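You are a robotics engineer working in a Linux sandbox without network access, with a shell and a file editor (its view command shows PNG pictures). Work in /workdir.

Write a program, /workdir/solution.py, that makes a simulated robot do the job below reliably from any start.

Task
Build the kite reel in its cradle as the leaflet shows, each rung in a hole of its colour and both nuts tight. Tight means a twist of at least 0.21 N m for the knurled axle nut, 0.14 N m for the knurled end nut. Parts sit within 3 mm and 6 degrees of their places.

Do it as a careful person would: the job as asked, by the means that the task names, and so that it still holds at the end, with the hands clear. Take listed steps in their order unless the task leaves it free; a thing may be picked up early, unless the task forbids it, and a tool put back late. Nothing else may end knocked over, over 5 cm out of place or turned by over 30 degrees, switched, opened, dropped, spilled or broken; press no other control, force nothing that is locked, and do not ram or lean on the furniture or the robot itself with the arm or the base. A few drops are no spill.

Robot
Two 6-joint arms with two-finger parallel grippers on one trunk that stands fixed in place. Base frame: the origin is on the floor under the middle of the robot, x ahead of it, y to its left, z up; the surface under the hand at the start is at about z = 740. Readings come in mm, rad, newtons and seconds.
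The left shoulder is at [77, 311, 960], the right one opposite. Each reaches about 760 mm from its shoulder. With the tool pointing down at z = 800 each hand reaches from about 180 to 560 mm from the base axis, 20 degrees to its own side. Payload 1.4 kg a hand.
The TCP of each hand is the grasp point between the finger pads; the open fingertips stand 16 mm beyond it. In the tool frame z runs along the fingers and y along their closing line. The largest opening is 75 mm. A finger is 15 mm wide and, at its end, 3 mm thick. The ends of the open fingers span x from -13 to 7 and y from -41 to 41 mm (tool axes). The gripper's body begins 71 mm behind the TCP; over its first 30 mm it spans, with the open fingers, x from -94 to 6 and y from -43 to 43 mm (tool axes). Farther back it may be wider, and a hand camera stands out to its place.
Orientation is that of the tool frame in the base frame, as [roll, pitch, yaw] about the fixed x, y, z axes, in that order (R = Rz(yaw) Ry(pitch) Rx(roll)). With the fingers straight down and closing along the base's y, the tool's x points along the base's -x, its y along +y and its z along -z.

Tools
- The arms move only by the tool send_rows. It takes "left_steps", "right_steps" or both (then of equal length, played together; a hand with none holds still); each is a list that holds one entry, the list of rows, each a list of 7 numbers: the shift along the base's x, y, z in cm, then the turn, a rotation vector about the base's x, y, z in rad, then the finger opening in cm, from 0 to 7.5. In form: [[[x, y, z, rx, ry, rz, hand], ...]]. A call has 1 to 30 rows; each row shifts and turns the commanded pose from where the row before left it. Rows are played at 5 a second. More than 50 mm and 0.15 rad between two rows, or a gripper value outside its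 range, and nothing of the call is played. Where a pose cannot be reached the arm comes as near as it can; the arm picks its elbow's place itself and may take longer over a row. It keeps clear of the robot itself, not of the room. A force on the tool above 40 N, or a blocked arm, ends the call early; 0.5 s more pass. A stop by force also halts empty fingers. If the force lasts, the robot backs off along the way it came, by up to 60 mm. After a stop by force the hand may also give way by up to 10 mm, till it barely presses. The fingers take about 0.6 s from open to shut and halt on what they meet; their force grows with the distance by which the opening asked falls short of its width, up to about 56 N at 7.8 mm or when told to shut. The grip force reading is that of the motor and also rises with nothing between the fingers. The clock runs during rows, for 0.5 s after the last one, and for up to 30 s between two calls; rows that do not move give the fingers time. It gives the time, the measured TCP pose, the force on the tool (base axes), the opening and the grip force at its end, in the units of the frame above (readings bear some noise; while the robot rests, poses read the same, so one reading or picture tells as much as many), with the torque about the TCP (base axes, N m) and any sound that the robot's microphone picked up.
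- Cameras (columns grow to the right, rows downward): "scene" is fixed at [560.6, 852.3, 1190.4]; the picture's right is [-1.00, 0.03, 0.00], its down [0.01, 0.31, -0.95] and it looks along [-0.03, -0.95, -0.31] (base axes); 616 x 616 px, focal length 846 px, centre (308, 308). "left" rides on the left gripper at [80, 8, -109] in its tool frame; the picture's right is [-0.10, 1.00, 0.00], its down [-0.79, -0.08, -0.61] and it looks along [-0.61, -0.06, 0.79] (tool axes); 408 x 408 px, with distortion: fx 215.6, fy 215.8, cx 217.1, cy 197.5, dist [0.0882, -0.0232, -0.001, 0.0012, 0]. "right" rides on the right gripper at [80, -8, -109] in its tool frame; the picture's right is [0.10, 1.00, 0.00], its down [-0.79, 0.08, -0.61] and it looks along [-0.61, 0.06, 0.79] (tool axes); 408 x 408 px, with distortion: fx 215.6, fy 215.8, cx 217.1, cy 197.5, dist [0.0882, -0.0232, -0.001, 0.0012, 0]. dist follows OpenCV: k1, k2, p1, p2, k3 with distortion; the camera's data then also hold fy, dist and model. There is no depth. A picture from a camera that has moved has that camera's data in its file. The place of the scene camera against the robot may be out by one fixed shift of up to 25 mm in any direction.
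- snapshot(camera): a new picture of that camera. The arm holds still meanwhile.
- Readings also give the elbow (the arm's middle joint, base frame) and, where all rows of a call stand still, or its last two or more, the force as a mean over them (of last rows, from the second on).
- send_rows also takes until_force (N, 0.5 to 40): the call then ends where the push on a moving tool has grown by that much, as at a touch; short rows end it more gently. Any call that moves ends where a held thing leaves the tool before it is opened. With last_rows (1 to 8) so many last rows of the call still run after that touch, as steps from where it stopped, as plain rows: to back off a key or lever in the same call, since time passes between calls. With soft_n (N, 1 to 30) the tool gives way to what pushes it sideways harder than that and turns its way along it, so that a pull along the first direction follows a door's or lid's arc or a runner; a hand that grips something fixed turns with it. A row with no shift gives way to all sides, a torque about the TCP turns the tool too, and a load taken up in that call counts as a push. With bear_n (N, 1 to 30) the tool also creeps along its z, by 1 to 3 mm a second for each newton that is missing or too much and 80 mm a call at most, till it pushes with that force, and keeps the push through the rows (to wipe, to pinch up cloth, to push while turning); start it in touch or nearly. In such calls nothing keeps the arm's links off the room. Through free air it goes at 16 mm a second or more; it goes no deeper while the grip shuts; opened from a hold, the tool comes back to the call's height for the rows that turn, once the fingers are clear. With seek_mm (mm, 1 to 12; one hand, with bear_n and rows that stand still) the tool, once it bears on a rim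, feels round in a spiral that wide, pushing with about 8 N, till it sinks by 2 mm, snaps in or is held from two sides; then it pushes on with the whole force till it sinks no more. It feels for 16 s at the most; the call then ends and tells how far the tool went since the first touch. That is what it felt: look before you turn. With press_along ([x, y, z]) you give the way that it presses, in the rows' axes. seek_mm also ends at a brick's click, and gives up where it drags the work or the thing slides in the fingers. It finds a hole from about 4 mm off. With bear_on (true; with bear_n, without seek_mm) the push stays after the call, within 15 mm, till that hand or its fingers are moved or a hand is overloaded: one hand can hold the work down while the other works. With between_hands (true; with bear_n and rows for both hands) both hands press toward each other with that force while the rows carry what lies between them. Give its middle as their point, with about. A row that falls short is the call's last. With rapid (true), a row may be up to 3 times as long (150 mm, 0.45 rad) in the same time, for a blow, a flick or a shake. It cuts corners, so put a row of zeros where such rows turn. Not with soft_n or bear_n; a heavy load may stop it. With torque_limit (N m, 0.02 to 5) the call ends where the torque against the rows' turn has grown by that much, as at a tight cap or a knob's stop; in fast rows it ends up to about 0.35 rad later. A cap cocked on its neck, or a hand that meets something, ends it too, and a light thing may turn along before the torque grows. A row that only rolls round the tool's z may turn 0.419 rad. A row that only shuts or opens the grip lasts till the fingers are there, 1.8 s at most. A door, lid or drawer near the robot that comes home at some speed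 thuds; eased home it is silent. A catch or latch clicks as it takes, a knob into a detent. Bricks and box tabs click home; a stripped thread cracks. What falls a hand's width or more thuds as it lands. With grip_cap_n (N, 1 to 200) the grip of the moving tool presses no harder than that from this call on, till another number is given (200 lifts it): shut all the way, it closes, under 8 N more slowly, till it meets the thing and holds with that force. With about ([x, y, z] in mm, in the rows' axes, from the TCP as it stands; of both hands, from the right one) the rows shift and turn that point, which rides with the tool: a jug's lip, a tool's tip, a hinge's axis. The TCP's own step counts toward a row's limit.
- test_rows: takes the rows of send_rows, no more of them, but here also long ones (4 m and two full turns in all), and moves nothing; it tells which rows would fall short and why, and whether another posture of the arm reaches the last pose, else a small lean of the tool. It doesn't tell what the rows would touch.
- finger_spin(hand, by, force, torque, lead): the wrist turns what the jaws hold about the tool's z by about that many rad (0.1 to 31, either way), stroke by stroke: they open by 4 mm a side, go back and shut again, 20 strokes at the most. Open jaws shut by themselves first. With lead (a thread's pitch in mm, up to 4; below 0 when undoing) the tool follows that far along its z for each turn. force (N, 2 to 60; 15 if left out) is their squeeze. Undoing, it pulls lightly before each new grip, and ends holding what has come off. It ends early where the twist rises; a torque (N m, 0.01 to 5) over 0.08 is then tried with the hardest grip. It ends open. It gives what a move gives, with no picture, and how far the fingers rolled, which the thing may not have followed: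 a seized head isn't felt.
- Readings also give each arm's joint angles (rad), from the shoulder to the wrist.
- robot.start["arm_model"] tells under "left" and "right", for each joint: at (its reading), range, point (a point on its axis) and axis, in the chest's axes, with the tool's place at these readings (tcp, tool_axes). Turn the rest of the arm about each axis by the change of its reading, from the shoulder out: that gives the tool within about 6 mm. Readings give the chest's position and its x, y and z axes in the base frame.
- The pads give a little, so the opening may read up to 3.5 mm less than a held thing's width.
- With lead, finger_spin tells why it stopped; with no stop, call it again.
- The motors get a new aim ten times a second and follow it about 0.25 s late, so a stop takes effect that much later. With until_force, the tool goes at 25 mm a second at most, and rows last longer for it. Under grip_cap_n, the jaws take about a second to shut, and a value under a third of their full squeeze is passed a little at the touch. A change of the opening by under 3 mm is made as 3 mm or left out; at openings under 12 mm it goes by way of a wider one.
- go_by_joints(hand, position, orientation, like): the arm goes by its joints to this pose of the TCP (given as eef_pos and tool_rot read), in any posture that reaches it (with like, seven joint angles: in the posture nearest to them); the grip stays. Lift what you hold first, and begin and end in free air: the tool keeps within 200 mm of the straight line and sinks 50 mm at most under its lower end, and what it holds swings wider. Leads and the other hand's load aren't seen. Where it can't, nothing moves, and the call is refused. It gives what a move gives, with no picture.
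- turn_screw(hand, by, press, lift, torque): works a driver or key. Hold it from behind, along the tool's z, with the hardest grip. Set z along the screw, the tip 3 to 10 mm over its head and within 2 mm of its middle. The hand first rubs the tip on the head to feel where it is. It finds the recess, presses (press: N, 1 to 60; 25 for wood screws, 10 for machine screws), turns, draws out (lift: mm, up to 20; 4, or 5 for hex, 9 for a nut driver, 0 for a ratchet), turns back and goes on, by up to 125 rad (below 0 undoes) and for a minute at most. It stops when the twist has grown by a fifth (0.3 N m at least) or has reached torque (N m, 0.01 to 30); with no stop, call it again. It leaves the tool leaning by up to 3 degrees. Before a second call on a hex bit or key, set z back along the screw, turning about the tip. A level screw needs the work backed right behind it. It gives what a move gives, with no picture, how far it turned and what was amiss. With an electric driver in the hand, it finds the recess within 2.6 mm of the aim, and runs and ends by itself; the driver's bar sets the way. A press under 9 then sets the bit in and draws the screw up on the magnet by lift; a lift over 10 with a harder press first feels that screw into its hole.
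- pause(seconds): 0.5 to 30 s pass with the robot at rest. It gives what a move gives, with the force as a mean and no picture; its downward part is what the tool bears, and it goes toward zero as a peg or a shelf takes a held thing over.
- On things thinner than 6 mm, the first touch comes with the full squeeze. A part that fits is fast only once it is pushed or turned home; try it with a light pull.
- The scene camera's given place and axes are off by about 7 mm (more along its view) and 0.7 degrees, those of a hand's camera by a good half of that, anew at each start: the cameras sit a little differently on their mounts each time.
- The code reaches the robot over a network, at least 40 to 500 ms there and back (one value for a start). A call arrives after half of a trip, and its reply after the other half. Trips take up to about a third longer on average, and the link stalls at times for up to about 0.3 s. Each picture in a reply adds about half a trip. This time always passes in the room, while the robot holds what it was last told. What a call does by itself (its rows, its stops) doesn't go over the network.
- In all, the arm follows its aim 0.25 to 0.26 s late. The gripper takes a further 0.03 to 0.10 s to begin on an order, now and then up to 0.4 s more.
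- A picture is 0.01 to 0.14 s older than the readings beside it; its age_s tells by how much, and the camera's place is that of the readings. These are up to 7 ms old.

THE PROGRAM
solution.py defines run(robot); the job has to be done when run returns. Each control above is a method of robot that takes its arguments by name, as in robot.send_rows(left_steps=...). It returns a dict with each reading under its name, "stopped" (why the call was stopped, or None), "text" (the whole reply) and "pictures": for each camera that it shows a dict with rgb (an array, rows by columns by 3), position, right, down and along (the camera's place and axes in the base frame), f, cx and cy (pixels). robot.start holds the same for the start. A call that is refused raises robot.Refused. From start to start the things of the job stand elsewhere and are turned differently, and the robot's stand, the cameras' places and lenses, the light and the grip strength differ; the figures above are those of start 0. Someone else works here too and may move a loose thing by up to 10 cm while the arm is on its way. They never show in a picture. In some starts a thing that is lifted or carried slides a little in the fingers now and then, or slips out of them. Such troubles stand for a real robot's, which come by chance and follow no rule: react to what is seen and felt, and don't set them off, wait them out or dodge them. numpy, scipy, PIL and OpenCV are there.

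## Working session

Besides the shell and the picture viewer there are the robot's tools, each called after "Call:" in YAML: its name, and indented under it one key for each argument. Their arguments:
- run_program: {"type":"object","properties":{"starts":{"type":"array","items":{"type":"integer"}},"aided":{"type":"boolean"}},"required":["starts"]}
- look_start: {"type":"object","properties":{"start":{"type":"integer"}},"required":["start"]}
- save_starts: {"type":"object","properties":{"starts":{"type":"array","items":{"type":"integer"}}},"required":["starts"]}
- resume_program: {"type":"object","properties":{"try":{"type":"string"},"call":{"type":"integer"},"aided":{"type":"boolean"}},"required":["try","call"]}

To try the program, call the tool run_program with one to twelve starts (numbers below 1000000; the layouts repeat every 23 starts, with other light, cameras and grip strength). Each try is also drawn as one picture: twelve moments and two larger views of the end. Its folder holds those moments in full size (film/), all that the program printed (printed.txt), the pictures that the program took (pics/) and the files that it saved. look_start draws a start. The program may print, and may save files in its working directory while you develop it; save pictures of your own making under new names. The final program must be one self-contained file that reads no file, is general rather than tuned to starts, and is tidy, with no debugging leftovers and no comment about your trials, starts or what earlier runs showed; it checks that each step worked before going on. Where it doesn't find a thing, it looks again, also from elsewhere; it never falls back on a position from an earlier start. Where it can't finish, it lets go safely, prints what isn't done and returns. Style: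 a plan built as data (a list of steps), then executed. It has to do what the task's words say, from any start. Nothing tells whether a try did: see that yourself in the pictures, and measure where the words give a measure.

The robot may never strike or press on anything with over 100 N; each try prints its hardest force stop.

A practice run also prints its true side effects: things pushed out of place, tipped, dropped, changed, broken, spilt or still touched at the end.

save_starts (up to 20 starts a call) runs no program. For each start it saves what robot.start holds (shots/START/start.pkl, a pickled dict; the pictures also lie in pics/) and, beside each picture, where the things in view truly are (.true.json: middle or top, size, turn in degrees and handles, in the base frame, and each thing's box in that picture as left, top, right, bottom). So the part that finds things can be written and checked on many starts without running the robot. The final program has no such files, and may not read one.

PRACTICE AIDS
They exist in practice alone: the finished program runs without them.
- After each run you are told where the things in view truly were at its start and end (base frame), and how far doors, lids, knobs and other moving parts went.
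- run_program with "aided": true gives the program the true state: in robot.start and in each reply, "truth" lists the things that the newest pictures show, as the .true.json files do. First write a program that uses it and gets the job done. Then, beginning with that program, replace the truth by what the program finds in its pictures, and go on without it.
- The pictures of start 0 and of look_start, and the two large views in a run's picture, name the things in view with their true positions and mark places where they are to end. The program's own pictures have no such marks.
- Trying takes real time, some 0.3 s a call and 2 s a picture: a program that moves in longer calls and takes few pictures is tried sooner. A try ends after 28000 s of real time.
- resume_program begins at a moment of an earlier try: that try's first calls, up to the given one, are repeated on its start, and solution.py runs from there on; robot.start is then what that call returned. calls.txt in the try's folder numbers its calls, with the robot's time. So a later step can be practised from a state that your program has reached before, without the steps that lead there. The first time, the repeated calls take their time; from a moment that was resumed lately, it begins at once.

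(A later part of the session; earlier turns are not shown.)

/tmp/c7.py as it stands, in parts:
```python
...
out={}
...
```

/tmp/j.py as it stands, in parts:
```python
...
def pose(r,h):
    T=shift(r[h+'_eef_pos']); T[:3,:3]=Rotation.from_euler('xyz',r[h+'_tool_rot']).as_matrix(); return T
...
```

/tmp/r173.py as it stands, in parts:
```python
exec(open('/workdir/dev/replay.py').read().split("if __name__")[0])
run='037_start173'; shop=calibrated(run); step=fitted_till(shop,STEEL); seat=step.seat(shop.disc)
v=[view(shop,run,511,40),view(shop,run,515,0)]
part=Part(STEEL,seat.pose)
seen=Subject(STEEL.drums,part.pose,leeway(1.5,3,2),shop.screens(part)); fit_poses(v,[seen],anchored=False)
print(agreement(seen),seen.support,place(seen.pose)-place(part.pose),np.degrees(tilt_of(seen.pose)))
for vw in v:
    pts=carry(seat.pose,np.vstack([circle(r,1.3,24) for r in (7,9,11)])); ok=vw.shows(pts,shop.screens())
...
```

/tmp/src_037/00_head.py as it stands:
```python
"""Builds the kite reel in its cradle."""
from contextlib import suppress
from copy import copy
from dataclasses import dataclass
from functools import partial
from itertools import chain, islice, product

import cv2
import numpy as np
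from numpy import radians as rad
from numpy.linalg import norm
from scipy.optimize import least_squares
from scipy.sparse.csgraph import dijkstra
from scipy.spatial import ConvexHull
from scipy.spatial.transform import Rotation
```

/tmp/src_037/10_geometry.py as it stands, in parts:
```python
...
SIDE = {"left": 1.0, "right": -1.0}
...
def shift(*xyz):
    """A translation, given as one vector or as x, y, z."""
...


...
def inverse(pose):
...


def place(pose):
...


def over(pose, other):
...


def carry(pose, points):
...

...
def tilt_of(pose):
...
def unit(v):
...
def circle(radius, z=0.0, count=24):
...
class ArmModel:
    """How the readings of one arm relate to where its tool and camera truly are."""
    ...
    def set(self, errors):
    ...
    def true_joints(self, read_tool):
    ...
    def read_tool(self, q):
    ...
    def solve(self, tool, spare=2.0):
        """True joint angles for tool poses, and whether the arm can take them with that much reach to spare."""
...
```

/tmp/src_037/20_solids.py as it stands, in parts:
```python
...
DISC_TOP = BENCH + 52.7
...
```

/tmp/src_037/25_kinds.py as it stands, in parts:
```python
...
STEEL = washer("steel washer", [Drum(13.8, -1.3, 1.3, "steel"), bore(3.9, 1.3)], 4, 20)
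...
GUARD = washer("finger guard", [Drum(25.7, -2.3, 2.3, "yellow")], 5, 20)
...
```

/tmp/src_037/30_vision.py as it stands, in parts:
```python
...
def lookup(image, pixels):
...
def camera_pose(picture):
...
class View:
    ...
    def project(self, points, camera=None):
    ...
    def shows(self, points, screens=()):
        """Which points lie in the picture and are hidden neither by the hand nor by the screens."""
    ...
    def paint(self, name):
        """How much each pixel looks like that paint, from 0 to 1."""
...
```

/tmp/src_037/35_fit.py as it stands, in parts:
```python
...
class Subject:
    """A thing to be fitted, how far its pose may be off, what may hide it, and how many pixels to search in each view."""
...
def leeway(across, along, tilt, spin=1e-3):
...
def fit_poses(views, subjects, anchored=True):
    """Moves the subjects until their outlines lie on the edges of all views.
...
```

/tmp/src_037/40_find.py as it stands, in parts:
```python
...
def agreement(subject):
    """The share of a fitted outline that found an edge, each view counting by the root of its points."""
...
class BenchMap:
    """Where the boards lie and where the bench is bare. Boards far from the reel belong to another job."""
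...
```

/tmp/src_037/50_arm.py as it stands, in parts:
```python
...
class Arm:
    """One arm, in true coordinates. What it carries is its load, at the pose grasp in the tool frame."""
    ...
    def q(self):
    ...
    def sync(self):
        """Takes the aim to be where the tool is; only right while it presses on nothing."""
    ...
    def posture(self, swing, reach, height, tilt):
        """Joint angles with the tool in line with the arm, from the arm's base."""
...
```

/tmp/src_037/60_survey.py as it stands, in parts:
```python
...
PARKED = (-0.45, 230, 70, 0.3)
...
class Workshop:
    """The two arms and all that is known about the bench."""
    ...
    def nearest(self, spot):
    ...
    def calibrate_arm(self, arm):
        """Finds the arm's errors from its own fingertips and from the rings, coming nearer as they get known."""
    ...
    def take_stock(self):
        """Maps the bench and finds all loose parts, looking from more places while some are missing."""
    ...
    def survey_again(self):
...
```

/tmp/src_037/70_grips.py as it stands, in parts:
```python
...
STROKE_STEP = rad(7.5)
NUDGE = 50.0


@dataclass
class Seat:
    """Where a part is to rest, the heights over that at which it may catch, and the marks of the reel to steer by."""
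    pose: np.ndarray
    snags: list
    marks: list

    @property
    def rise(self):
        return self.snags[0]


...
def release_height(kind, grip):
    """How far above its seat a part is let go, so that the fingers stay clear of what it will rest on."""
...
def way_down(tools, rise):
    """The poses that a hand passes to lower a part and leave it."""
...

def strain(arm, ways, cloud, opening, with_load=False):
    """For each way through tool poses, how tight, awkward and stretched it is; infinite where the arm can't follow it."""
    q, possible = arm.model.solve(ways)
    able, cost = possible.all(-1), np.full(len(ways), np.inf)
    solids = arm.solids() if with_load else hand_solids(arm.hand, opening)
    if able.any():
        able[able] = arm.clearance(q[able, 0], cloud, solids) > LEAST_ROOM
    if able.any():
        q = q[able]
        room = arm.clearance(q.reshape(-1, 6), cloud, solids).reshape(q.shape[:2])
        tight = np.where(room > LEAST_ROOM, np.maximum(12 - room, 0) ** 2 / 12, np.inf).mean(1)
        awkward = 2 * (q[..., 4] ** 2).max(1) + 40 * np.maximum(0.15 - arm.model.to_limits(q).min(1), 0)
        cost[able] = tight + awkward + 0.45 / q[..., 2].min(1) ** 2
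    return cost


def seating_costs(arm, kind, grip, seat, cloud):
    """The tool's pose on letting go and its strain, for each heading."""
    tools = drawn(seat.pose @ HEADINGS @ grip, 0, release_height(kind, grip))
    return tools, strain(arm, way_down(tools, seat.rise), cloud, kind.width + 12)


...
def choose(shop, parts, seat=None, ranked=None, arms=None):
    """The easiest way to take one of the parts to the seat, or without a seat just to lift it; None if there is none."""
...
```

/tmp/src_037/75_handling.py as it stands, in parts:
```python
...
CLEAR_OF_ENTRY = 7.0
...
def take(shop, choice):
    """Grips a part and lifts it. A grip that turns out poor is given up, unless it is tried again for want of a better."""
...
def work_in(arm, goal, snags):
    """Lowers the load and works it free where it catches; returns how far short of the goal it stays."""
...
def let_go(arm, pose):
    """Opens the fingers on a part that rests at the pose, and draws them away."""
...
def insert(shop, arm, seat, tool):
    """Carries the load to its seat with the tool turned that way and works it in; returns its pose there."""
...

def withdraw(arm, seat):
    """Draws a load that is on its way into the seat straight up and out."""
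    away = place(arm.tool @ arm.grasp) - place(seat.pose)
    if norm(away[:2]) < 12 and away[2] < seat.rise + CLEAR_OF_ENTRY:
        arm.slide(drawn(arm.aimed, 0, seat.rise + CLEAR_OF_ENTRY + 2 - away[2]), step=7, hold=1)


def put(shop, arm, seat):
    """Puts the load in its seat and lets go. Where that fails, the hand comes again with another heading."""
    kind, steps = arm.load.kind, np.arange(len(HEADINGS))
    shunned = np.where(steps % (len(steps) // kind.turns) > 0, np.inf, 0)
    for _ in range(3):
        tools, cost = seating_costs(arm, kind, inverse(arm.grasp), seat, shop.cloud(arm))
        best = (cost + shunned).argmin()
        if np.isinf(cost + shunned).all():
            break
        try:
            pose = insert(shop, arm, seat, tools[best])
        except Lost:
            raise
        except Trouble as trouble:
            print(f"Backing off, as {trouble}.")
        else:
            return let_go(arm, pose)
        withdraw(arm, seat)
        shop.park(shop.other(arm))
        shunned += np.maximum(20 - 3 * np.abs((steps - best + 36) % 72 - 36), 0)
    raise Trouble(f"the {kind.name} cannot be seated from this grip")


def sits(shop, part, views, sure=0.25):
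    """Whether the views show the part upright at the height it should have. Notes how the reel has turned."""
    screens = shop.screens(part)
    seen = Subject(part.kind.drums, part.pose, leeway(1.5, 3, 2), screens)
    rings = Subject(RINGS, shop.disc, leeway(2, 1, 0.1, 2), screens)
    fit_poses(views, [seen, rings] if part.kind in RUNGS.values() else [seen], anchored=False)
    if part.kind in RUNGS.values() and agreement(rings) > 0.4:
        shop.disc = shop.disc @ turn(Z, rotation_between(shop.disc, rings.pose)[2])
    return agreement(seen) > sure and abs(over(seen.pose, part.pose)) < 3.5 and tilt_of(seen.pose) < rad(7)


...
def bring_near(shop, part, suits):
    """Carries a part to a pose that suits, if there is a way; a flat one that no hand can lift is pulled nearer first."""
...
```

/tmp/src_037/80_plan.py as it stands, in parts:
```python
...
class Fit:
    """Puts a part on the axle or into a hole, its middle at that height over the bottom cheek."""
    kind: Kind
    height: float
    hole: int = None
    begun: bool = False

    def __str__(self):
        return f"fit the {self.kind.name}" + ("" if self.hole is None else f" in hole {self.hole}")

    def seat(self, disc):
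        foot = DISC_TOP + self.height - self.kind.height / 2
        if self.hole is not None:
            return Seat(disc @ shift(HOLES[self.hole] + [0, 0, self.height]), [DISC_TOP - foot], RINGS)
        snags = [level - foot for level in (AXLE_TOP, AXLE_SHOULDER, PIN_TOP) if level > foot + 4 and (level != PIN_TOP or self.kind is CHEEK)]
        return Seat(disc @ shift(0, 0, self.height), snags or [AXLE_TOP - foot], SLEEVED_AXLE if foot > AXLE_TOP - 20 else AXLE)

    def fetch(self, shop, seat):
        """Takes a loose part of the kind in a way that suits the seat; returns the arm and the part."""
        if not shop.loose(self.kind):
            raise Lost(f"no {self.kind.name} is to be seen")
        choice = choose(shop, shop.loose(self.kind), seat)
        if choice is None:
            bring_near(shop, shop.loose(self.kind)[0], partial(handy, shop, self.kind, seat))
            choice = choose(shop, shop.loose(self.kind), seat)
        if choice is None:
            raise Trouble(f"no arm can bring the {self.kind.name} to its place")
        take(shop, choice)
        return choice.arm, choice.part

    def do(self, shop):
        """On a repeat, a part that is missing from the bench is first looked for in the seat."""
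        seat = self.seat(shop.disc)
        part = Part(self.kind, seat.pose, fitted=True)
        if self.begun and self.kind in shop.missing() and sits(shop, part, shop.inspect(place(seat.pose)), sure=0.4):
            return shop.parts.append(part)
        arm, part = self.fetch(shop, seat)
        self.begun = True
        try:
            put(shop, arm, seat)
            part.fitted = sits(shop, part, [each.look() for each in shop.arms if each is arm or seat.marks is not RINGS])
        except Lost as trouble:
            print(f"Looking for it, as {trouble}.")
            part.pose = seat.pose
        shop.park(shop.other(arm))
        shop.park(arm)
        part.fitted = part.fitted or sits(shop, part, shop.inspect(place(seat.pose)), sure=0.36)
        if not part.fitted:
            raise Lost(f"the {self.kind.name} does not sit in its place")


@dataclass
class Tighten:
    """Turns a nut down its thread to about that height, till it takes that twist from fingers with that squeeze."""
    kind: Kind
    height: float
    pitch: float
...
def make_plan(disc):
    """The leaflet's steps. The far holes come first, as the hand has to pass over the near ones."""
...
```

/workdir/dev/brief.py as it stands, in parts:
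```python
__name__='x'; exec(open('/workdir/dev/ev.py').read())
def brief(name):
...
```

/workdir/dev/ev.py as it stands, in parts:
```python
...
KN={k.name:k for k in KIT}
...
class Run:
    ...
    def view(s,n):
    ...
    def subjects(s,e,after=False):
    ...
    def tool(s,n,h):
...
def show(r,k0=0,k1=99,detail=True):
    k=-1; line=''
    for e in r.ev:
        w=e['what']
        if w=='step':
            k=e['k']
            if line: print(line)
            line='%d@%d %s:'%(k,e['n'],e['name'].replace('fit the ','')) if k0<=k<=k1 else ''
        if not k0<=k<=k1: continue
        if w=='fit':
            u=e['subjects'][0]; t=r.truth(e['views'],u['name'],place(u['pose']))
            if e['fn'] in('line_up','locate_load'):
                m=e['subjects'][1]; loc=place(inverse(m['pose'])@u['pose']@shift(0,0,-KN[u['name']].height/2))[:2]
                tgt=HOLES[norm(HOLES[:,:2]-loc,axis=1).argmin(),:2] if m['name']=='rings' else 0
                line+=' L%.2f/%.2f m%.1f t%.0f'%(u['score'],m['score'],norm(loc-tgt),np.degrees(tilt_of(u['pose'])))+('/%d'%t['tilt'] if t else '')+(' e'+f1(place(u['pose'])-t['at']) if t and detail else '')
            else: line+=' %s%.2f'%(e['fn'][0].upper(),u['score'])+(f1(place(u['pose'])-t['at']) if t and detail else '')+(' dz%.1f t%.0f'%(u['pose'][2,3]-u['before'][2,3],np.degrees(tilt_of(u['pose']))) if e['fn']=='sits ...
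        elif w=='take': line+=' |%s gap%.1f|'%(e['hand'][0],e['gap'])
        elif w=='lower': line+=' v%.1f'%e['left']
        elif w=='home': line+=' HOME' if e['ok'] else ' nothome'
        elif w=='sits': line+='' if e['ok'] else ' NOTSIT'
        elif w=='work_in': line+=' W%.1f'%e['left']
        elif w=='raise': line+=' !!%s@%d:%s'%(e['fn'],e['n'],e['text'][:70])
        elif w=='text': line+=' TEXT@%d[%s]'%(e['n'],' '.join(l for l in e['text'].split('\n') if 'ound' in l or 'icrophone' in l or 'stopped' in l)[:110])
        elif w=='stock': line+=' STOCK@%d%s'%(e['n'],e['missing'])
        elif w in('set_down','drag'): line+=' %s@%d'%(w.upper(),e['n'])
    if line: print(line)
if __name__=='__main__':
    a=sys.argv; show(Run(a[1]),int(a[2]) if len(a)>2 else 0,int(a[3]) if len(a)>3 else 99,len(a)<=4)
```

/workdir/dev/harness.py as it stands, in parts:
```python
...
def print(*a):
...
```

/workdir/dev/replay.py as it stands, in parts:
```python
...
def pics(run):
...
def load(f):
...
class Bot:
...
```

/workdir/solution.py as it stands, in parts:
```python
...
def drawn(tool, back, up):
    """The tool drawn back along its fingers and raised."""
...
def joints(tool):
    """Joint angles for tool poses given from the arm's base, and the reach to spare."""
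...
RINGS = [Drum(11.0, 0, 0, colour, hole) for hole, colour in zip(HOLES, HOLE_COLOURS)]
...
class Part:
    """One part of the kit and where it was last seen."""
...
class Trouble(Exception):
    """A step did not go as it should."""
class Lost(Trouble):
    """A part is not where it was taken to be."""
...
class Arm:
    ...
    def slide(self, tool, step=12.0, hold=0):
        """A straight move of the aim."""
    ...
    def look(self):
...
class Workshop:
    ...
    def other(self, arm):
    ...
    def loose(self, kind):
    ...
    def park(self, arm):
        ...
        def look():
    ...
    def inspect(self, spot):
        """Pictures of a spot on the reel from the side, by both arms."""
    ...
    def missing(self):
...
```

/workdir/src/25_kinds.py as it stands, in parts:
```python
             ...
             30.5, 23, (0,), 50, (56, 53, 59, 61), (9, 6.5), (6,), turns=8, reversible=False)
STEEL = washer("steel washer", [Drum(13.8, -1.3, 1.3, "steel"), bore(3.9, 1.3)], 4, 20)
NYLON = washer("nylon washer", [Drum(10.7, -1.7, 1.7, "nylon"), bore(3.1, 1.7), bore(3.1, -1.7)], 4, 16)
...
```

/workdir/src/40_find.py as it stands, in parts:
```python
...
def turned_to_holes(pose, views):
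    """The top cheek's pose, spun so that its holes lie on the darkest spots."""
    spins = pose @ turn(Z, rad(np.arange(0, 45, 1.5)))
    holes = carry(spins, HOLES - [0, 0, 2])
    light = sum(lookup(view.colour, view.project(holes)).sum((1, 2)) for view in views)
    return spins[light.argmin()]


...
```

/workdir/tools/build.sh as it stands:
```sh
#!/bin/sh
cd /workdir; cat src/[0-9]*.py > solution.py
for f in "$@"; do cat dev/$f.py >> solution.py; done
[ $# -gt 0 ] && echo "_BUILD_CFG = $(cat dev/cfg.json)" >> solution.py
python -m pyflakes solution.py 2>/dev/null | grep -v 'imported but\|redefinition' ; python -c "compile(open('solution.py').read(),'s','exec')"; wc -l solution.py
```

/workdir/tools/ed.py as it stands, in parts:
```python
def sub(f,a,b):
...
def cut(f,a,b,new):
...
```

```bash
cd /workdir && sed -n '1,/^def show/p' dev/ev.py; ls runs/*/ev.pkl | wc -l; ls -d runs/029* runs/030* | tr '\n' ' '
cat > /tmp/bend.py <<'EOF'
exec(open('/workdir/dev/replay.py').read().split("if __name__")[0])
m={h:ArmModel(h) for h in SIDE}
for h in SIDE:
    st=pickle.load(open('/workdir/shots/173/start.pkl','rb')); T=shift(st[h+'_eef_pos']); T[:3,:3]=Rotation.from_euler('xyz',st[h+'_tool_rot']).as_matrix()
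    m[h].read_mount=inverse(T)@camera_pose(st['pictures'][h]); m[h].set(m[h].errors)
for d in sorted(glob.glob('/workdir/runs/029*')+glob.glob('/workdir/runs/030*')+glob.glob('/workdir/runs/032*')+glob.glob('/workdir/runs/037*')):
    run=os.path.basename(d); out=[]
    for f in pics(run):
        h='left' if 'left' in f else 'right'
        T=camera_pose(json.load(open(f)))@inverse(m[h].read_mount); q=m[h].true_joints(T); p=place(m[h].tool(q))
        if np.degrees(q[2])<26 and p[2]>900: out.append('%s%s:%d(z%d)'%(h[0],os.path.basename(f).split('_')[0],np.degrees(q[2]),p[2]))
    print(run,'L%d'%(int(run.split('start')[1])%23),' '.join(o for o in out if int(o[1:].split(':')[0])>110))
EOF
python /tmp/bend.py | cut -c1-230
```

```text
import glob,pickle,sys,time,os,json
for f in sorted(glob.glob('/workdir/src/[0-9]*.py')): exec(compile(open(f).read(),f,'exec'))
np.set_printoptions(linewidth=220,suppress=True,precision=1)
from PIL import Image, ImageDraw
exec(open('/workdir/dev/layouts.py').read())
KN={k.name:k for k in KIT}
TN={'knurled axle nut':'axle nut','knurled end nut':'end nut'}
class Fake:
    def __init__(s,start): s.start=start
class Run:
    def __init__(s,name):
        d=glob.glob(f'/workdir/runs/{name}*')[0]; s.name=os.path.basename(d); s.start=int(s.name.split('start')[1].split('_')[0])
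        s.log=pickle.load(open(d+'/log.pkl','rb')); s.ev=pickle.load(open(d+'/ev.pkl','rb')); s.ck=pickle.load(open(d+'/ckpt.pkl','rb'))
        s.st=s.ck[min(s.ck)][1]; s.disc=s.st['disc']; s.model={}
        for h,a in s.st['arms'].items():
            m=s.model[h]=ArmModel(h); m.read_mount,m.wood=a['mount'],a['wood']; m.set(a['errors'])
        s.vinfo={e['n']:e for e in s.ev if e['what']=='view'}
        lay=s.start%23; xy=[v[1] for v in LAYOUTS.values() if v[0]==lay][0]
        t=shift(xy[0],xy[1],DISC_TOP)@turn(Z,rad(-45) if lay==0 else 0); t=t@turn(Z,np.round(rotation_between(t,s.disc)[2]/(np.pi/2))*np.pi/2)
        s.G=s.disc@inverse(t)
    def view(s,n):
        i=s.vinfo[n]; p=dict(s.log[n][2]['pictures'][i['hand']]); p['rgb']=cv2.imdecode(p['rgb'],1)
        v=View(p,s.model[i['hand']],i['hand'],i['gap'],i['slack']); v.rgb=p['rgb']; v.n=n; v.truth=s.log[n][2].get('truth') or []; return v
    def truth(s,ns,name,near):
        T=[t for n in ns for t in s.log[n][2].get('truth') or [] if TN.get(t['name'],t['name'])==name]
        if not T: return None
        t=min(T,key=lambda t:norm(carry(s.G,np.array([t['centre']],float))[0]-near)); return dict(t,at=carry(s.G,np.array([t['centre']],float))[0])
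    def subjects(s,e,after=False):
        return [Subject({'rings':RINGS,'axle':AXLE,'?':SLEEVED_AXLE}.get(u['name']) or KN[u['name']].drums,u['pose' if after else 'before'],u['spread'] if np.ndim(u['spread'])==2 else np.diag(u['spread']),[Solid(c,f.astype(float)) for c,f in u['screens']],u.get('search',(9,))) for u in e['subjects']]
    def tool(s,n,h):
        while h+'_eef_pos' not in s.log[n][2]: n-=1
        r=s.log[n][2]; T=shift(r[h+'_eef_pos']); T[:3,:3]=Rotation.from_euler('xyz',r[h+'_tool_rot']).as_matrix(); m=s.model[h]; return m.tool(m.true_joints(T))
    def crops(s,e,half=60,size=300,subjects=None):
        S=subjects or s.subjects(e,True); ims=[]
        for n in e['views']:
            v=s.view(n); marks=[(v.project(carry(u.pose,Trace(v,u.drums,u.pose,[*u.screens,*(b for o in S if o is not u for b in o.solids)]).points)),c) for u,c in zip(S,[(255,0,255),(0,255,255)])]
            ims.append(crop(v,v.project(place(S[0].pose)-[0,0,10]),half,marks,size,'%s %d'%(s.name[9:],n)))
        return ims
_SRC=open('/workdir/src/35_fit.py').read(); exec(_SRC[_SRC.index('def fit_poses'):]+"\n    for (i,k,trace),pixels in zip(traces,outlines(x)): vars(subjects[i]).setdefault('drawn',{})[k]=(pixels,trace.weight/(1+(trace.misfit(pixels)/0.9)**4))\n")
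def drawn_crops(views,S,half=36,size=200,label=''):
    ims=[]
    for k,v in enumerate(views):
        marks=[]
        for u,c in zip(S,[(255,0,255),(0,255,255)]):
            if k in u.__dict__.get('drawn',{}): P,w=u.drawn[k]; marks+=[(P[w>0.4],c),(P[w<=0.4],(255,255,0))]
        ims.append(crop(v,v.project(place(S[0].pose)-[0,0,6]),half,marks,size,label+' %d'%v.n))
    return ims
def crop(v,centre,half,marks=(),size=300,label='',gamma=0.75):
    c=np.round(centre).astype(int); k=size/(2*half)
    im=Image.fromarray(v.rgb).crop((c[0]-half,c[1]-half,c[0]+half,c[1]+half)).resize((size,size),Image.BICUBIC).point(lambda x:int(255*(x/255)**gamma)); d=ImageDraw.Draw(im)
    for P,col in marks:
        for p in (np.reshape(P,(-1,2))+0.5-c+half)*k: d.rectangle([p[0]-.5,p[1]-.5,p[0]+.5,p[1]+.5],fill=col)
    d.text((2,2),label,fill=(255,255,0)); return im
def sheet(ims,cols,out='/tmp/m.png'):
    w,h=ims[0].size; S=Image.new('RGB',(w*cols,h*((len(ims)+cols-1)//cols)))
    for i,m in enumerate(ims): S.paste(m,(w*(i%cols),h*(i//cols)))
    S.save(out)
def f1(v): return '('+','.join('%.1f'%x for x in v)+')'
def show(r,k0=0,k1=99,detail=True):
74
runs/029_start106 runs/029_start118 runs/029_start119 runs/029_start120 runs/029_start123 runs/029_start124 runs/029_start127 runs/029_start128 runs/029_start130 runs/029_start131 runs/029_start133 runs/029_start134 runs/030_start135 runs/030_start136 runs/030_start137 runs/030_start138 runs/030_start139 runs/030_start140 runs/030_start141 runs/030_start144 runs/030_start145 runs/030_start148 runs/030_start149 runs/030_start157 029_start106 L14 r704:22(z990)
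029_start118 L3 r503:25(z1011) r550:24(z1009) r743:24(z908) l748:17(z909) r761:20(z905) l769:21(z908)
029_start119 L4 r700:25(z1057)
029_start120 L5 
029_start123 L8 l393:22(z1074) l420:22(z1075)
029_start124 L9 l432:23(z1077) l436:23(z1077) l455:23(z1076) l735:22(z1030) l747:22(z1030) l750:22(z1030) l763:22(z1029) l767:22(z1029) l779:22(z1029) l782:22(z1029) l794:22(z1029) l797:22(z1029) l801:22(z1029) l807:22(z1029) l811
029_start127 L12 
029_start128 L13 r126:21(z1036) l400:25(z1070) l445:25(z1071)
029_start130 L15 
029_start131 L16 r503:21(z1046) r516:21(z1045)
029_start133 L18 
029_start134 L19 l201:25(z1013)
030_start135 L20 
030_start136 L21 l764:19(z1037) l770:19(z1037) l774:19(z1037)
030_start137 L22 r658:20(z1021)
030_start138 L0 
030_start139 L1 l686:17(z1038) l692:17(z1039) l696:17(z1039)
030_start140 L2 
030_start141 L3 
030_start144 L6 l425:21(z1111) l443:21(z1111)
030_start145 L7 l399:22(z1110) l420:22(z1109) r659:21(z1027) l662:19(z1044)
030_start148 L10 
030_start149 L11 r585:19(z988) r589:13(z985)
030_start157 L19 r679:21(z1044) r683:21(z1044) r690:21(z1044) r693:21(z1044)
032_start161 L0 
032_start162 L1 l409:19(z1094) l413:19(z1094) l437:19(z1094) l496:23(z1009) l523:24(z1007)
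032_start163 L2 l116:23(z900) l194:17(z1021) r195:19(z1041) r222:19(z1041) l486:17(z955) l531:24(z1090) l555:24(z1090)
032_start164 L3 
032_start165 L4 r141:22(z1043) r163:22(z1043) l433:20(z1092) l437:20(z1092) l462:20(z1092)
032_start166 L5 l575:22(z992) l579:21(z989) r682:23(z1012) l704:24(z1054) l711:24(z1054) l715:24(z1054)
032_start167 L6 l738:20(z1032)
032_start168 L7 
032_start169 L8 r618:19(z1052) r630:19(z1052) r674:16(z1059) r678:16(z1059) r685:16(z1059) r688:16(z1059)
032_start170 L9 r412:24(z1015) l442:25(z1028) l467:25(z1028) r671:20(z1034) r684:20(z1034) l735:18(z1041) l741:18(z1041) l745:18(z1041)
032_start171 L10 l394:24(z1102) l398:24(z1102) l421:23(z1102) r619:22(z1042) r631:22(z1042)
032_start172 L11 r464:17(z905) r468:17(z905) r482:18(z904) r485:17(z904) r489:18(z904) r493:18(z904) r498:18(z904) r511:18(z904) r514:18(z904) r747:20(z921)
037_start173 L12 r673:21(z1063) r685:21(z1064) r749:16(z1002) r753:16(z1002) r759:16(z1002) r762:16(z1002)
037_start174 L13 
037_start175 L14 l410:24(z1037) l433:25(z1036) l646:25(z1015) l665:25(z1015)
037_start176 L15 
037_start177 L16 
037_start179 L18 l654:16(z1005)
037_start180 L19 l409:25(z1093) l428:25(z1093) l496:12(z1024) l500:12(z1024) l514:12(z1024) r670:17(z1033)
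037_start181 L20 r161:23(z1031) r190:23(z1031) r468:25(z997) l765:24(z1022) l769:24(z1022) l775:24(z1022) l779:24(z1022)
037_start182 L21 l406:22(z1056) l428:22(z1056)
037_start183 L22 r391:18(z942) l461:25(z1005)
037_start184 L0 
037_start185 L1 l409:16(z1065) l435:16(z1065) r451:23(z985)
```

```bash
cd /workdir && cat > /tmp/s1.py <<'EOF'
src=open('/workdir/dev/ev.py').read(); exec(src[:src.index('def show')])
def face(vw,pose,screens):
    pts=carry(pose,np.vstack([circle(r,1.3,24) for r in (7,9,11)])); ok=vw.shows(pts,screens)
    if ok.sum()<5: return None
    el=np.degrees(np.arcsin(unit(place(vw.camera)-place(pose))[2]))
    return 'el%d n%d b%.2f'%(el,ok.sum(),lookup(vw.paint('blue'),vw.project(pts[ok])).mean())
for d in sorted(glob.glob('/workdir/runs/029*')+glob.glob('/workdir/runs/030*'))[int(sys.argv[1])::2]:
    r=Run(os.path.basename(d)); last=None; low=[]
    for e in r.ev:
        if e['what']=='take': last=e
        if e['what']=='insert':
            h=last['hand']; b=min(np.degrees(r.model[h].solve(r.tool(n,h))[0][2]) for n in range(e['n0']+2,e['n']+1))
            if b<24: low.append('%s %.0f'%(last['name'],b))
    print(r.name,'low:',low)
    for e in r.ev:
        if e['what']=='fit' and e['fn']=='sits' and e['subjects'][0]['name'] in('steel washer','top cheek'):
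            V=[r.view(n) for n in e['views']]; pose=r.disc@shift(0,0,74.3); screens=r.subjects(e)[0].screens
            s=Subject(STEEL.drums,pose,leeway(1.5,3,2),screens); fit_poses(V,[s],anchored=False)
            print('    ',e['subjects'][0]['name'][:5],'%.2f dz %.1f'%(agreement(s),over(s.pose,pose)),[face(v,s.pose,screens) for v in V])
EOF
(python /tmp/s1.py 0 > /tmp/o0 2>&1 & python /tmp/s1.py 1 > /tmp/o1 2>&1; wait); cat /tmp/o0 /tmp/o1
```

```text
029_start106 low: ['end nut 15']
     top c 0.44 dz 3.0 ['el10 n72 b0.00', 'el44 n72 b0.41']
     steel 0.54 dz 0.2 ['el19 n72 b0.00', None]
029_start119 low: []
     top c 0.60 dz -1.9 ['el10 n72 b0.26', 'el43 n72 b0.83']
     steel 0.59 dz 0.3 [None, 'el18 n72 b0.00']
029_start123 low: []
     top c 0.41 dz 2.3 ['el11 n72 b0.00', 'el44 n72 b0.70']
     steel 0.57 dz 0.8 [None, 'el15 n72 b0.00']
029_start127 low: []
     top c 0.43 dz 3.0 ['el11 n72 b0.00', 'el46 n72 b0.33']
     steel 0.52 dz 0.2 ['el19 n72 b0.00', None]
029_start130 low: []
     top c 0.65 dz -1.2 ['el11 n72 b0.27', None]
     steel 0.54 dz 0.8 ['el18 n72 b0.00', None]
029_start133 low: ['hub tube 23', 'rubber sleeve 22']
     top c 0.61 dz -0.6 ['el8 n72 b0.01', 'el39 n15 b0.50']
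     steel 0.54 dz 0.7 ['el18 n72 b0.00', None]
Traceback (most recent call last):
  File "/tmp/s1.py", line 8, in <module>
    r=Run(os.path.basename(d)); last=None; low=[]
  File "<string>", line 13, in __init__
FileNotFoundError: [Errno 2] No such file or directory: '/workdir/runs/030_start135/log.pkl'
029_start118 low: []
     top c 0.54 dz -1.8 ['el11 n72 b0.32', 'el46 n71 b0.81']
     steel 0.67 dz 0.8 ['el17 n72 b0.00', None]
029_start120 low: []
     top c 0.40 dz 1.9 ['el12 n72 b0.01', 'el41 n72 b0.72']
     steel 0.52 dz 0.7 ['el20 n72 b0.00', None]
029_start124 low: []
     top c 0.58 dz -2.6 ['el11 n72 b0.23', 'el46 n72 b0.82']
     steel 0.52 dz 0.2 ['el16 n72 b0.00', None]
029_start128 low: []
     top c 0.51 dz -1.7 ['el13 n72 b0.46', 'el50 n72 b0.80']
     steel 0.52 dz 0.5 ['el17 n72 b0.00', None]
029_start131 low: []
     top c 0.54 dz -0.1 ['el11 n72 b0.09', 'el49 n54 b0.31']
     steel 0.47 dz 0.8 [None, 'el16 n72 b0.00']
029_start134 low: []
030_start136 low: []
     top c 0.62 dz -1.8 ['el10 n72 b0.14', 'el43 n15 b0.35']
     steel 0.56 dz 0.0 ['el16 n72 b0.00', None]
Traceback (most recent call last):
  File "/tmp/s1.py", line 8, in <module>
    r=Run(os.path.basename(d)); last=None; low=[]
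  File "<string>", line 13, in __init__
FileNotFoundError: [Errno 2] No such file or directory: '/workdir/runs/030_start138/log.pkl'
```

```bash
cd /workdir && cat > /tmp/e1.py <<'EOF'
import sys; sys.path.insert(0,'tools')
from ed import sub, cut
sub('src/00_head.py','from dataclasses import dataclass\n','from dataclasses import dataclass, replace\n')
g='src/70_grips.py'
sub(g,'''NUDGE = 50.0
''','''NUDGE = 50.0
# The reach that an arm needs to spare for fine moves, as it is unsteady at full stretch.
AT_EASE = 6.5
''')
sub(g,'''    """Where a part is to rest, the heights over that at which it may catch, and the marks of the reel to steer by."""
    pose: np.ndarray
    snags: list
    marks: list
''','''    """Where a part is to rest, the heights over that where it may catch, the marks to steer by and the reach to keep spare."""
    pose: np.ndarray
    snags: list
    marks: list
    spare: float = 2.0
''')
sub(g,'''def strain(arm, ways, cloud, opening, with_load=False):''','''def strain(arm, ways, cloud, opening, with_load=False, spare=2.0):''')
sub(g,'''    able, cost = possible.all(-1), np.full(len(ways), np.inf)
''','''    possible &= joints(inverse(arm.model.base) @ ways)[1] > spare
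    able, cost = possible.all(-1), np.full(len(ways), np.inf)
''')
sub(g,'''    return tools, strain(arm, way_down(tools, seat.rise), cloud, kind.width + 12)''','''    return tools, strain(arm, way_down(tools, seat.rise), cloud, kind.width + 12, spare=seat.spare)''')
h='src/75_handling.py'
cut(h,'def withdraw(arm, seat):','def put(shop, arm, seat):','''def withdraw(arm, seat):
    """Draws a load that is on its way into the seat up and out; false if the arm can't, and has lowered it instead."""
    away = place(arm.tool @ arm.grasp) - place(seat.pose)
    out = drawn(arm.aimed, 0, seat.rise + CLEAR_OF_ENTRY + 2 - away[2])
    if norm(away[:2]) < 12 and away[2] < seat.rise + CLEAR_OF_ENTRY:
        if arm.model.solve(out, spare=0.0)[1]:
            arm.slide(out, step=7, hold=1)
        elif away[2] < seat.rise - 3:
            release = release_height(arm.load.kind, inverse(arm.grasp))
            work_in(arm, drawn(arm.aimed, 0, release - away[2]), np.subtract(seat.snags, release))
            return False
    return True


''')
sub(h,'''        withdraw(arm, seat)
        shop.park(shop.other(arm))
''','''        if not withdraw(arm, seat):
            return let_go(arm, seat.pose)
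        shop.park(shop.other(arm))
''')
sub(h,'''def sits(shop, part, views, sure=0.25):''','''def bare_boss(pose, views, screens):
    """Whether the top cheek's blue boss shows where a washer at that pose would cover it. Their outlines are alike."""
    face = carry(pose, circle(8.5, STEEL.height / 3, 48))
    blue = [lookup(view.paint("blue"), view.project(face)) * view.shows(face, screens) for view in views]
    return np.mean(blue, axis=1).max() > 0.15


def sits(shop, part, views, sure=0.25):''')
sub(h,'''    return agreement(seen) > sure and abs(over''','''    if part.kind is STEEL and bare_boss(seen.pose, views, screens):
        return False
    return agreement(seen) > sure and abs(over''')
p='src/80_plan.py'
sub(p,'''    begun: bool = False
''','''    begun: bool = False
    moved: bool = False
''')
cut(p,'    def fetch(self, shop, seat):','@dataclass\nclass Tighten','''    def fetch(self, shop, seat):
        """Takes a loose part of the kind in a way that suits the seat; returns the arm and the part.

        A seating at full stretch is risked only after a try to move the part to a better spot."""
        if not shop.loose(self.kind):
            raise Lost(f"no {self.kind.name} is to be seen")
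        easy = replace(seat, spare=AT_EASE)
        choice = choose(shop, shop.loose(self.kind), easy) or self.moved and choose(shop, shop.loose(self.kind), seat)
        if not choice:
            wanted, self.moved = seat if self.moved else easy, True
            bring_near(shop, shop.loose(self.kind)[0], partial(handy, shop, self.kind, wanted))
            choice = choose(shop, shop.loose(self.kind), easy) or choose(shop, shop.loose(self.kind), seat)
        if not choice:
            raise Trouble(f"no arm can bring the {self.kind.name} to its place")
        take(shop, choice)
        return choice.arm, choice.part

    def do(self, shop):
        """On a repeat, a part that is missing from the bench is first looked for in the seat."""
        seat = self.seat(shop.disc)
        part = Part(self.kind, seat.pose, fitted=True)
        if self.begun and self.kind in shop.missing() and sits(shop, part, shop.inspect(place(seat.pose)), sure=0.36):
            return shop.parts.append(part)
        arm, part = self.fetch(shop, seat)
        self.begun = True
        try:
            put(shop, arm, seat)
        except Lost:
            part.pose = seat.pose
            raise
        part.fitted = sits(shop, part, [each.look() for each in shop.arms if each is arm or seat.marks is not RINGS])
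        shop.park(shop.other(arm))
        shop.park(arm)
        part.fitted = part.fitted or sits(shop, part, shop.inspect(place(seat.pose)), sure=0.36)
        if not part.fitted:
            raise Lost(f"the {self.kind.name} does not sit in its place")


''')
EOF
cat tools/ed.py; python /tmp/e1.py && sh tools/build.sh && diff /tmp/solution_037.py solution.py | head -150; sed -n '/^def find(/,/^# ---/p' solution.py | head -150
```

```text
def sub(f,a,b):
    s=open(f).read(); assert s.count(a)==1,(f,a,s.count(a)); open(f,'w').write(s.replace(a,b))
def cut(f,a,b,new):
    s=open(f).read(); i=s.index(a); j=s.index(b,i) if b else len(s); open(f,'w').write(s[:i]+new+s[j:])
2290 solution.py
4c4
< from dataclasses import dataclass
---
> from dataclasses import dataclass, replace
1420a1421,1422
> # The reach that an arm needs to spare for fine moves, as it is unsteady at full stretch.
> AT_EASE = 6.5
1425c1427
<     """Where a part is to rest, the heights over that at which it may catch, and the marks of the reel to steer by."""
---
>     """Where a part is to rest, the heights over that where it may catch, the marks to steer by and the reach to keep spare."""
1428a1431
>     spare: float = 2.0
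1484c1487
< def strain(arm, ways, cloud, opening, with_load=False):
---
> def strain(arm, ways, cloud, opening, with_load=False, spare=2.0):
1486a1490
>     possible &= joints(inverse(arm.model.base) @ ways)[1] > spare
1503c1507
<     return tools, strain(arm, way_down(tools, seat.rise), cloud, kind.width + 12)
---
>     return tools, strain(arm, way_down(tools, seat.rise), cloud, kind.width + 12, spare=seat.spare)
1935c1939
<     """Draws a load that is on its way into the seat straight up and out."""
---
>     """Draws a load that is on its way into the seat up and out; false if the arm can't, and has lowered it instead."""
1936a1941
>     out = drawn(arm.aimed, 0, seat.rise + CLEAR_OF_ENTRY + 2 - away[2])
1938c1943,1949
<         arm.slide(drawn(arm.aimed, 0, seat.rise + CLEAR_OF_ENTRY + 2 - away[2]), step=7, hold=1)
---
>         if arm.model.solve(out, spare=0.0)[1]:
>             arm.slide(out, step=7, hold=1)
>         elif away[2] < seat.rise - 3:
>             release = release_height(arm.load.kind, inverse(arm.grasp))
>             work_in(arm, drawn(arm.aimed, 0, release - away[2]), np.subtract(seat.snags, release))
>             return False
>     return True
1958c1969,1970
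<         withdraw(arm, seat)
---
>         if not withdraw(arm, seat):
>             return let_go(arm, seat.pose)
1963a1976,1982
> def bare_boss(pose, views, screens):
>     """Whether the top cheek's blue boss shows where a washer at that pose would cover it. Their outlines are alike."""
>     face = carry(pose, circle(8.5, STEEL.height / 3, 48))
>     blue = [lookup(view.paint("blue"), view.project(face)) * view.shows(face, screens) for view in views]
>     return np.mean(blue, axis=1).max() > 0.15
> 
> 
1971a1991,1992
>     if part.kind is STEEL and bare_boss(seen.pose, views, screens):
>         return False
2114a2136
>     moved: bool = False
2127c2149,2151
<         """Takes a loose part of the kind in a way that suits the seat; returns the arm and the part."""
---
>         """Takes a loose part of the kind in a way that suits the seat; returns the arm and the part.
> 
>         A seating at full stretch is risked only after a try to move the part to a better spot."""
2130,2134c2154,2160
<         choice = choose(shop, shop.loose(self.kind), seat)
<         if choice is None:
<             bring_near(shop, shop.loose(self.kind)[0], partial(handy, shop, self.kind, seat))
<             choice = choose(shop, shop.loose(self.kind), seat)
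<         if choice is None:
---
>         easy = replace(seat, spare=AT_EASE)
>         choice = choose(shop, shop.loose(self.kind), easy) or self.moved and choose(shop, shop.loose(self.kind), seat)
>         if not choice:
>             wanted, self.moved = seat if self.moved else easy, True
>             bring_near(shop, shop.loose(self.kind)[0], partial(handy, shop, self.kind, wanted))
>             choice = choose(shop, shop.loose(self.kind), easy) or choose(shop, shop.loose(self.kind), seat)
>         if not choice:
2143c2169
<         if self.begun and self.kind in shop.missing() and sits(shop, part, shop.inspect(place(seat.pose)), sure=0.4):
---
>         if self.begun and self.kind in shop.missing() and sits(shop, part, shop.inspect(place(seat.pose)), sure=0.36):
2149,2151c2175
<             part.fitted = sits(shop, part, [each.look() for each in shop.arms if each is arm or seat.marks is not RINGS])
<         except Lost as trouble:
<             print(f"Looking for it, as {trouble}.")
---
>         except Lost:
2152a2177,2178
>             raise
>         part.fitted = sits(shop, part, [each.look() for each in shop.arms if each is arm or seat.marks is not RINGS])
def find(kind, count, views, wanted, screens, known):
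    """Up to that many parts of a kind that the views agree on, the surest first. Known poses are tried before others."""
    found, sure = [], 0.45 if kind.height > 60 or kind is CHEEK else 0.62
    least = sure if kind in (STEEL, NYLON) else 0.7 * sure
    tries = ([shift(spot) @ turn(Z, stretch) @ pose for pose in turns] for level, turns in stances(kind)
             for spot, stretch in islice(guesses(kind, views, level, wanted), 3 * count + 6))
    for poses in chain(([pose] for pose in known), tries):
        score, part = examine(kind, poses, views, screens)
        if score > least and wanted(place(part.pose)) and part.pose[2, 3] - lowest(kind, part.pose) > BENCH - 5:
            rivals = [entry for entry in found if not apart(part, entry[1])]
            if all(score > other for other, _ in rivals):
                found = sorted([entry for entry in found if entry not in rivals] + [(score, part)], key=lambda entry: -entry[0])
        if sum(score > sure for score, _ in found) >= count:
            break
    return [bedded(part) for _, part in found[:count]]


# ----------------------------------------------------------------------------
```

```bash
cd /workdir && cat > /tmp/s2.py <<'EOF'
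src=open('/workdir/dev/ev.py').read(); exec(src[:src.index('def show')])
def restore(r,k):
    n,st=r.ck[k]
    shop = Workshop.__new__(Workshop); shop.arms = []; shop.views = []; shop.unseen = []; shop.tried = []; shop.disc = st['disc']
    shop.bench = BenchMap.__new__(BenchMap); vars(shop.bench).update(st['bench'])
    if 'room' in st['bench']: shop.bench.bare = vars(shop.bench).pop('room') > 0
    shop.parts = [Part(KN[a], p, fitted=f) for a, p, f in st['parts']]
    for h in ('right', 'left'):
        a = Arm.__new__(Arm); a.hand, a.model, a.load, a.grasp, a.slack, a.opening, a.gap = h, r.model[h], None, None, np.zeros(6), 0, 0
        a.read=a.model.read_tool(a.posture(-SIDE[h]*PARKED[0],*PARKED[1:])); a.sync(); shop.arms.append(a)
    return shop
if __name__=='__main__':
  runs={}
  for f in sorted(glob.glob('/workdir/runs/0[23]*/ckpt.pkl')):
    d=os.path.dirname(f); ck=pickle.load(open(f,'rb'))
    if os.path.exists(d+'/log.pkl') and 0 in ck:
        L=int(d.split('start')[1].split('_')[0])%23
        if L not in runs or max(ck)>=runs[L][1]: runs[L]=(os.path.basename(d),max(ck))
  for L,(name,_) in sorted(runs.items())[int(sys.argv[1])::2]:
    try: r=Run(name); shop=restore(r,0)
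    except Exception as e: print(name,'x',e); continue
    out=[]
    for st in make_plan(shop.disc)[1:]:
        if not isinstance(st,Fit): continue
        seat=st.seat(shop.disc); loose=shop.loose(st.kind)
        if st.hole is None and loose:
            c=choose(shop,loose,replace(seat,spare=AT_EASE))
            if c is None:
                c=choose(shop,loose,seat); out.append('%s: %s'%(st.kind.name,'none at all' if c is None else 'STRETCH %s near=%s'%(c.arm.hand,shop.nearest(place(seat.pose)).hand)))
        if loose: loose[0].pose,loose[0].fitted=seat.pose,True
    print('L%d'%L,name,place(shop.disc)[:2],out,flush=True)
EOF
(timeout 280 python /tmp/s2.py 0 > /tmp/o0 2>&1 & timeout 280 python /tmp/s2.py 1 > /tmp/o1 2>&1; wait); cat /tmp/o0 /tmp/o1
```

```text
L0 028_start92 [490.6 -91.4] []
L2 028_start94 [ 617.8 -104.8] []
L4 029_start119 [585.6  48.5] []
L6 030_start144 [ 549.8 -147.9] []
L8 029_start123 [570.1  44.8] []
L10 030_start148 [627.9   2.2] []
L12 029_start127 [566.2  -1. ] []
L14 029_start106 [615.2  -0.1] []
L16 029_start131 [567.5  54.7] []
L18 029_start133 [609.7 -94.2] []
L20 028_start112 [628.4   5.3] []
L22 030_start137 [587.6  43.4] []
L1 030_start139 [618.9   2.2] []
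L3 030_start141 [563.   6.] []
L5 029_start120 [575.  -59.2] []
L7 030_start145 [576.   51.8] []
L9 029_start124 [565.5 -46.8] []
L11 030_start149 [631.9  37.9] []
L13 029_start128 [558.1   0.3] []
L15 029_start130 [600.3   9.9] []
L17 028_start109 [ 637.3 -103.2] ['axle nut: none at all', 'finger guard: none at all']
L19 030_start157 [573.2 -12.3] []
L21 030_start136 [ 559.2 -102.4] []
```

```bash
cd /workdir && cat > /tmp/mk.py <<'EOF'
exec(open('/workdir/dev/replay.py').read().split("if __name__")[0])
run,kind,k=sys.argv[1],{'guard':GUARD,'steel':STEEL}[sys.argv[2]],int(sys.argv[3])
bot=Bot(run); shop=Workshop(bot)
for a in shop.arms: shop.park(a)
for a in shop.arms: shop.calibrate_arm(a)
shop.take_stock(); print(run,place(shop.disc),[m.name for m in shop.missing()])
def state():
    return dict(disc=shop.disc, bench=vars(shop.bench), parts=[(p.kind.name, p.pose, p.fitted) for p in shop.parts],
                arms={a.hand: dict(errors=a.model.errors, wood=a.model.wood, mount=a.model.read_mount, slack=a.slack, opening=a.opening) for a in shop.arms})
s0=state()
for st in make_plan(shop.disc)[1:]:
    if isinstance(st,Fit):
        p=shop.loose(st.kind)[0]; p.pose=st.seat(shop.disc).pose
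        if st.kind is kind: break
        p.fitted=True
    else: p.pose[2,3]=DISC_TOP+st.height
os.makedirs('/workdir/runs/x_'+run,exist_ok=True)
pickle.dump({0:(0,s0),k:(0,state())},open('/workdir/runs/x_%s/ckpt.pkl'%run,'wb'))
EOF
(python /tmp/mk.py 037_start179 guard 13 & python /tmp/mk.py 037_start173 steel 10; wait) 2>&1 | tail; cat > dev/x1.py <<'EOF'
for a in shop.arms: a.opening = min(a.gap, 75.0); shop.park(a)
shop.survey_again()
print([(p.kind.name, place(p.pose).round(), round(np.degrees(tilt_of(p.pose)))) for p in shop.parts if not p.fitted], [k.name for k in shop.missing()])
EOF
echo '{"resume":"x_037_start179","from":13,"until":14,"exec":"/workdir/dev/x1.py"}' > dev/cfg.json; sh tools/build.sh harness
```

```text
037_start173 [565.48  -1.02 792.7 ] []
037_start179 [609.5  -93.97 792.7 ] []
2393 solution.py
```

Call:
resume_program:
  try: "037_start179"
  call: 558
  aided: true

```text
start 179: the program ran to its end; ended at 1284 s after 62 calls; force stops 0; side effects: none; picture: runs/039_start179/film.png
truly, at the start (base frame, mm): red rung middle [498.0, 180.0, 782.0], turned -105.0 degrees; green rung middle [487.0, 139.0, 782.0], turned -105.0 degrees; red rung middle [465.0, 58.0, 782.0], turned -105.0 degrees; green rung middle [522.0, 86.0, 782.0], turned -105.0 degrees; red rung middle [533.0, 127.0, 782.0], turned -105.0 degrees; green rung middle [476.0, 99.0, 782.0], turned -105.0 degrees; red rung middle [511.0, 46.0, 782.0], turned -105.0 degrees; green rung middle [544.0, 167.0, 782.0], turned -105.0 degrees; top cheek middle [700.0, -305.0, 752.0], turned -90.0 degrees; hub tube middle [762.0, 197.0, 765.0], turned 26.0 degrees; steel washer middle [470.0, -157.0, 757.0], turned -89.0 degrees; finger guard middle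 [679.0, 62.0, 757.0], turned -89.0 degrees; rubber sleeve middle [622.0, 239.0, 775.0], turned -16.0 degrees; nylon washer middle [473.0, -257.0, 757.0], turned -89.0 degrees; knurled axle nut middle [430.0, -19.0, 747.0], turned 5.0 degrees; knurled end nut middle [546.0, -247.0, 749.0], turned 125.0 degrees
truly, at the end (base frame, mm): red rung middle [622.0, -49.0, 817.0], turned -159.0 degrees; green rung middle [658.0, -64.0, 817.0], turned -142.0 degrees; red rung middle [673.0, -101.0, 817.0], turned -80.0 degrees; green rung middle [583.0, -136.0, 817.0], turned -134.0 degrees; red rung middle [569.0, -99.0, 817.0], turned -124.0 degrees; green rung middle [657.0, -138.0, 817.0], turned -105.0 degrees; red rung middle [620.0, -152.0, 817.0], turned -133.0 degrees; green rung middle [585.0, -63.0, 817.0], turned -122.0 degrees; top cheek middle [621.0, -100.0, 853.0], turned -91.0 degrees; hub tube middle [621.0, -100.0, 817.0], turned -15.0 degrees; steel washer middle [621.0, -101.0, 867.0], turned -89.0 degrees; finger guard middle [621.0, -101.0, 885.0], turned -31.0 degrees; rubber sleeve middle [622.0, 239.0, 775.0], turned -16.0 degrees; nylon washer middle [473.0, -257.0, 757.0], turned -89.0 degrees; knurled axle nut middle [621.0, -100.0, 876.0], turned -29.0 degrees; knurled end nut middle [546.0, -247.0, 749.0], turned 125.0 degrees
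[('finger guard', array([621.,  24., 750.]), 12), ('rubber sleeve', array([606., 246., 775.]), 0), ('end nut', array([ 535., -242.,  750.]), 0), ('nylon washer', array([ 462., -253.,  757.]), 0)] []
calls 62 cpu 10 last step 14
```

```bash
cd /workdir && cat > /tmp/s3.py <<'EOF'
src=open('/workdir/dev/ev.py').read(); exec(src[:src.index('def show')])
ev=pickle.load(open('/workdir/runs/039_start179/ev.pkl','rb'))
for e in ev:
    if e['what'] in('take','insert','set_down','bring','sits','home'): print(e['what'],e['n'],{k:(v if k!='grasp' else place(v)) for k,v in e.items() if k in('hand','name','cost','ok','grasp')})
for d in sorted(glob.glob('/workdir/runs/029*'))[:10]:
    r=Run(os.path.basename(d)); out=[]; state=None; seen_steel=False
    for e in r.ev:
        if e['what']=='fit' and e['fn']=='sits' and e['subjects'][0]['name'] in('steel washer','top cheek'):
            V=[r.view(n) for n in e['views']]; pose=r.disc@shift(0,0,74.3); screens=r.subjects(e)[0].screens
            s=Subject(STEEL.drums,pose,leeway(1.5,3,2),screens); fit_poses(V,[s],anchored=False)
            out.append((e['subjects'][0]['name'][:5],bool(bare_boss(s.pose,V,screens))))
            seen_steel=e['subjects'][0]['name']=='steel washer'; last=screens
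        elif seen_steel and e['what']=='fit' and e['fn']=='locate_load':
            V=[r.view(n) for n in e['views']]; pose=r.disc@shift(0,0,74.3)
            s=Subject(STEEL.drums,pose,leeway(1.5,3,2),last); fit_poses(V,[s],anchored=False); face=carry(s.pose,circle(8.5,4/3,48))
            out.append(('later',[(int(np.degrees(np.arcsin(unit(place(v.camera)-place(pose))[2]))),int(v.shows(face,last).sum()),round(float(np.mean(lookup(v.paint("blue"), v.project(face)) * v.shows(face,last))),2)) for v in V])); seen_steel=False
    print(r.name,out)
EOF
python /tmp/s3.py 2>&1 | cut -c1-200 & (cd /workdir; cat >> /tmp/r173.py <<'EOF'
print('sits now:', sits(shop,part,v,sure=0.36))
EOF
echo '{}' > dev/cfg.json; sh tools/build.sh; python /tmp/r173.py | tail -1); wait
```

```text
2290 solution.py
sits now: False
take 41 {'hand': 'left', 'name': 'finger guard', 'grasp': array([ 6. ,  0. , 12.1]), 'cost': np.float64(13.403308251444011)}
home 56 {'ok': np.True_}
insert 56 {}
sits 60 {'ok': np.True_}
029_start106 [('top c', True), ('steel', False), ('later', [(43, 0, 0.0), (35, 0, 0.0)])]
029_start118 [('top c', True), ('steel', False), ('later', [(43, 0, 0.0), (40, 0, 0.0)])]
029_start119 [('top c', True), ('steel', False), ('later', [(38, 21, 0.0), (35, 0, 0.0)])]
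029_start120 [('top c', True), ('steel', False), ('later', [(44, 0, 0.0), (37, 0, 0.0)])]
029_start123 [('top c', True), ('steel', False), ('later', [(42, 24, 0.0), (39, 0, 0.0)])]
029_start124 [('top c', True), ('steel', False), ('later', [(42, 13, 0.0), (42, 0, 0.0)])]
029_start127 [('top c', True), ('steel', False), ('later', [(43, 0, 0.0), (35, 48, 0.0)])]
029_start128 [('top c', True), ('steel', False), ('later', [(43, 0, 0.0), (38, 0, 0.0)])]
029_start130 [('top c', True), ('steel', False), ('later', [(43, 14, 0.0), (42, 0, 0.0)])]
029_start131 [('top c', True), ('steel', False), ('later', [(41, 34, 0.0), (35, 0, 0.0)])]
```

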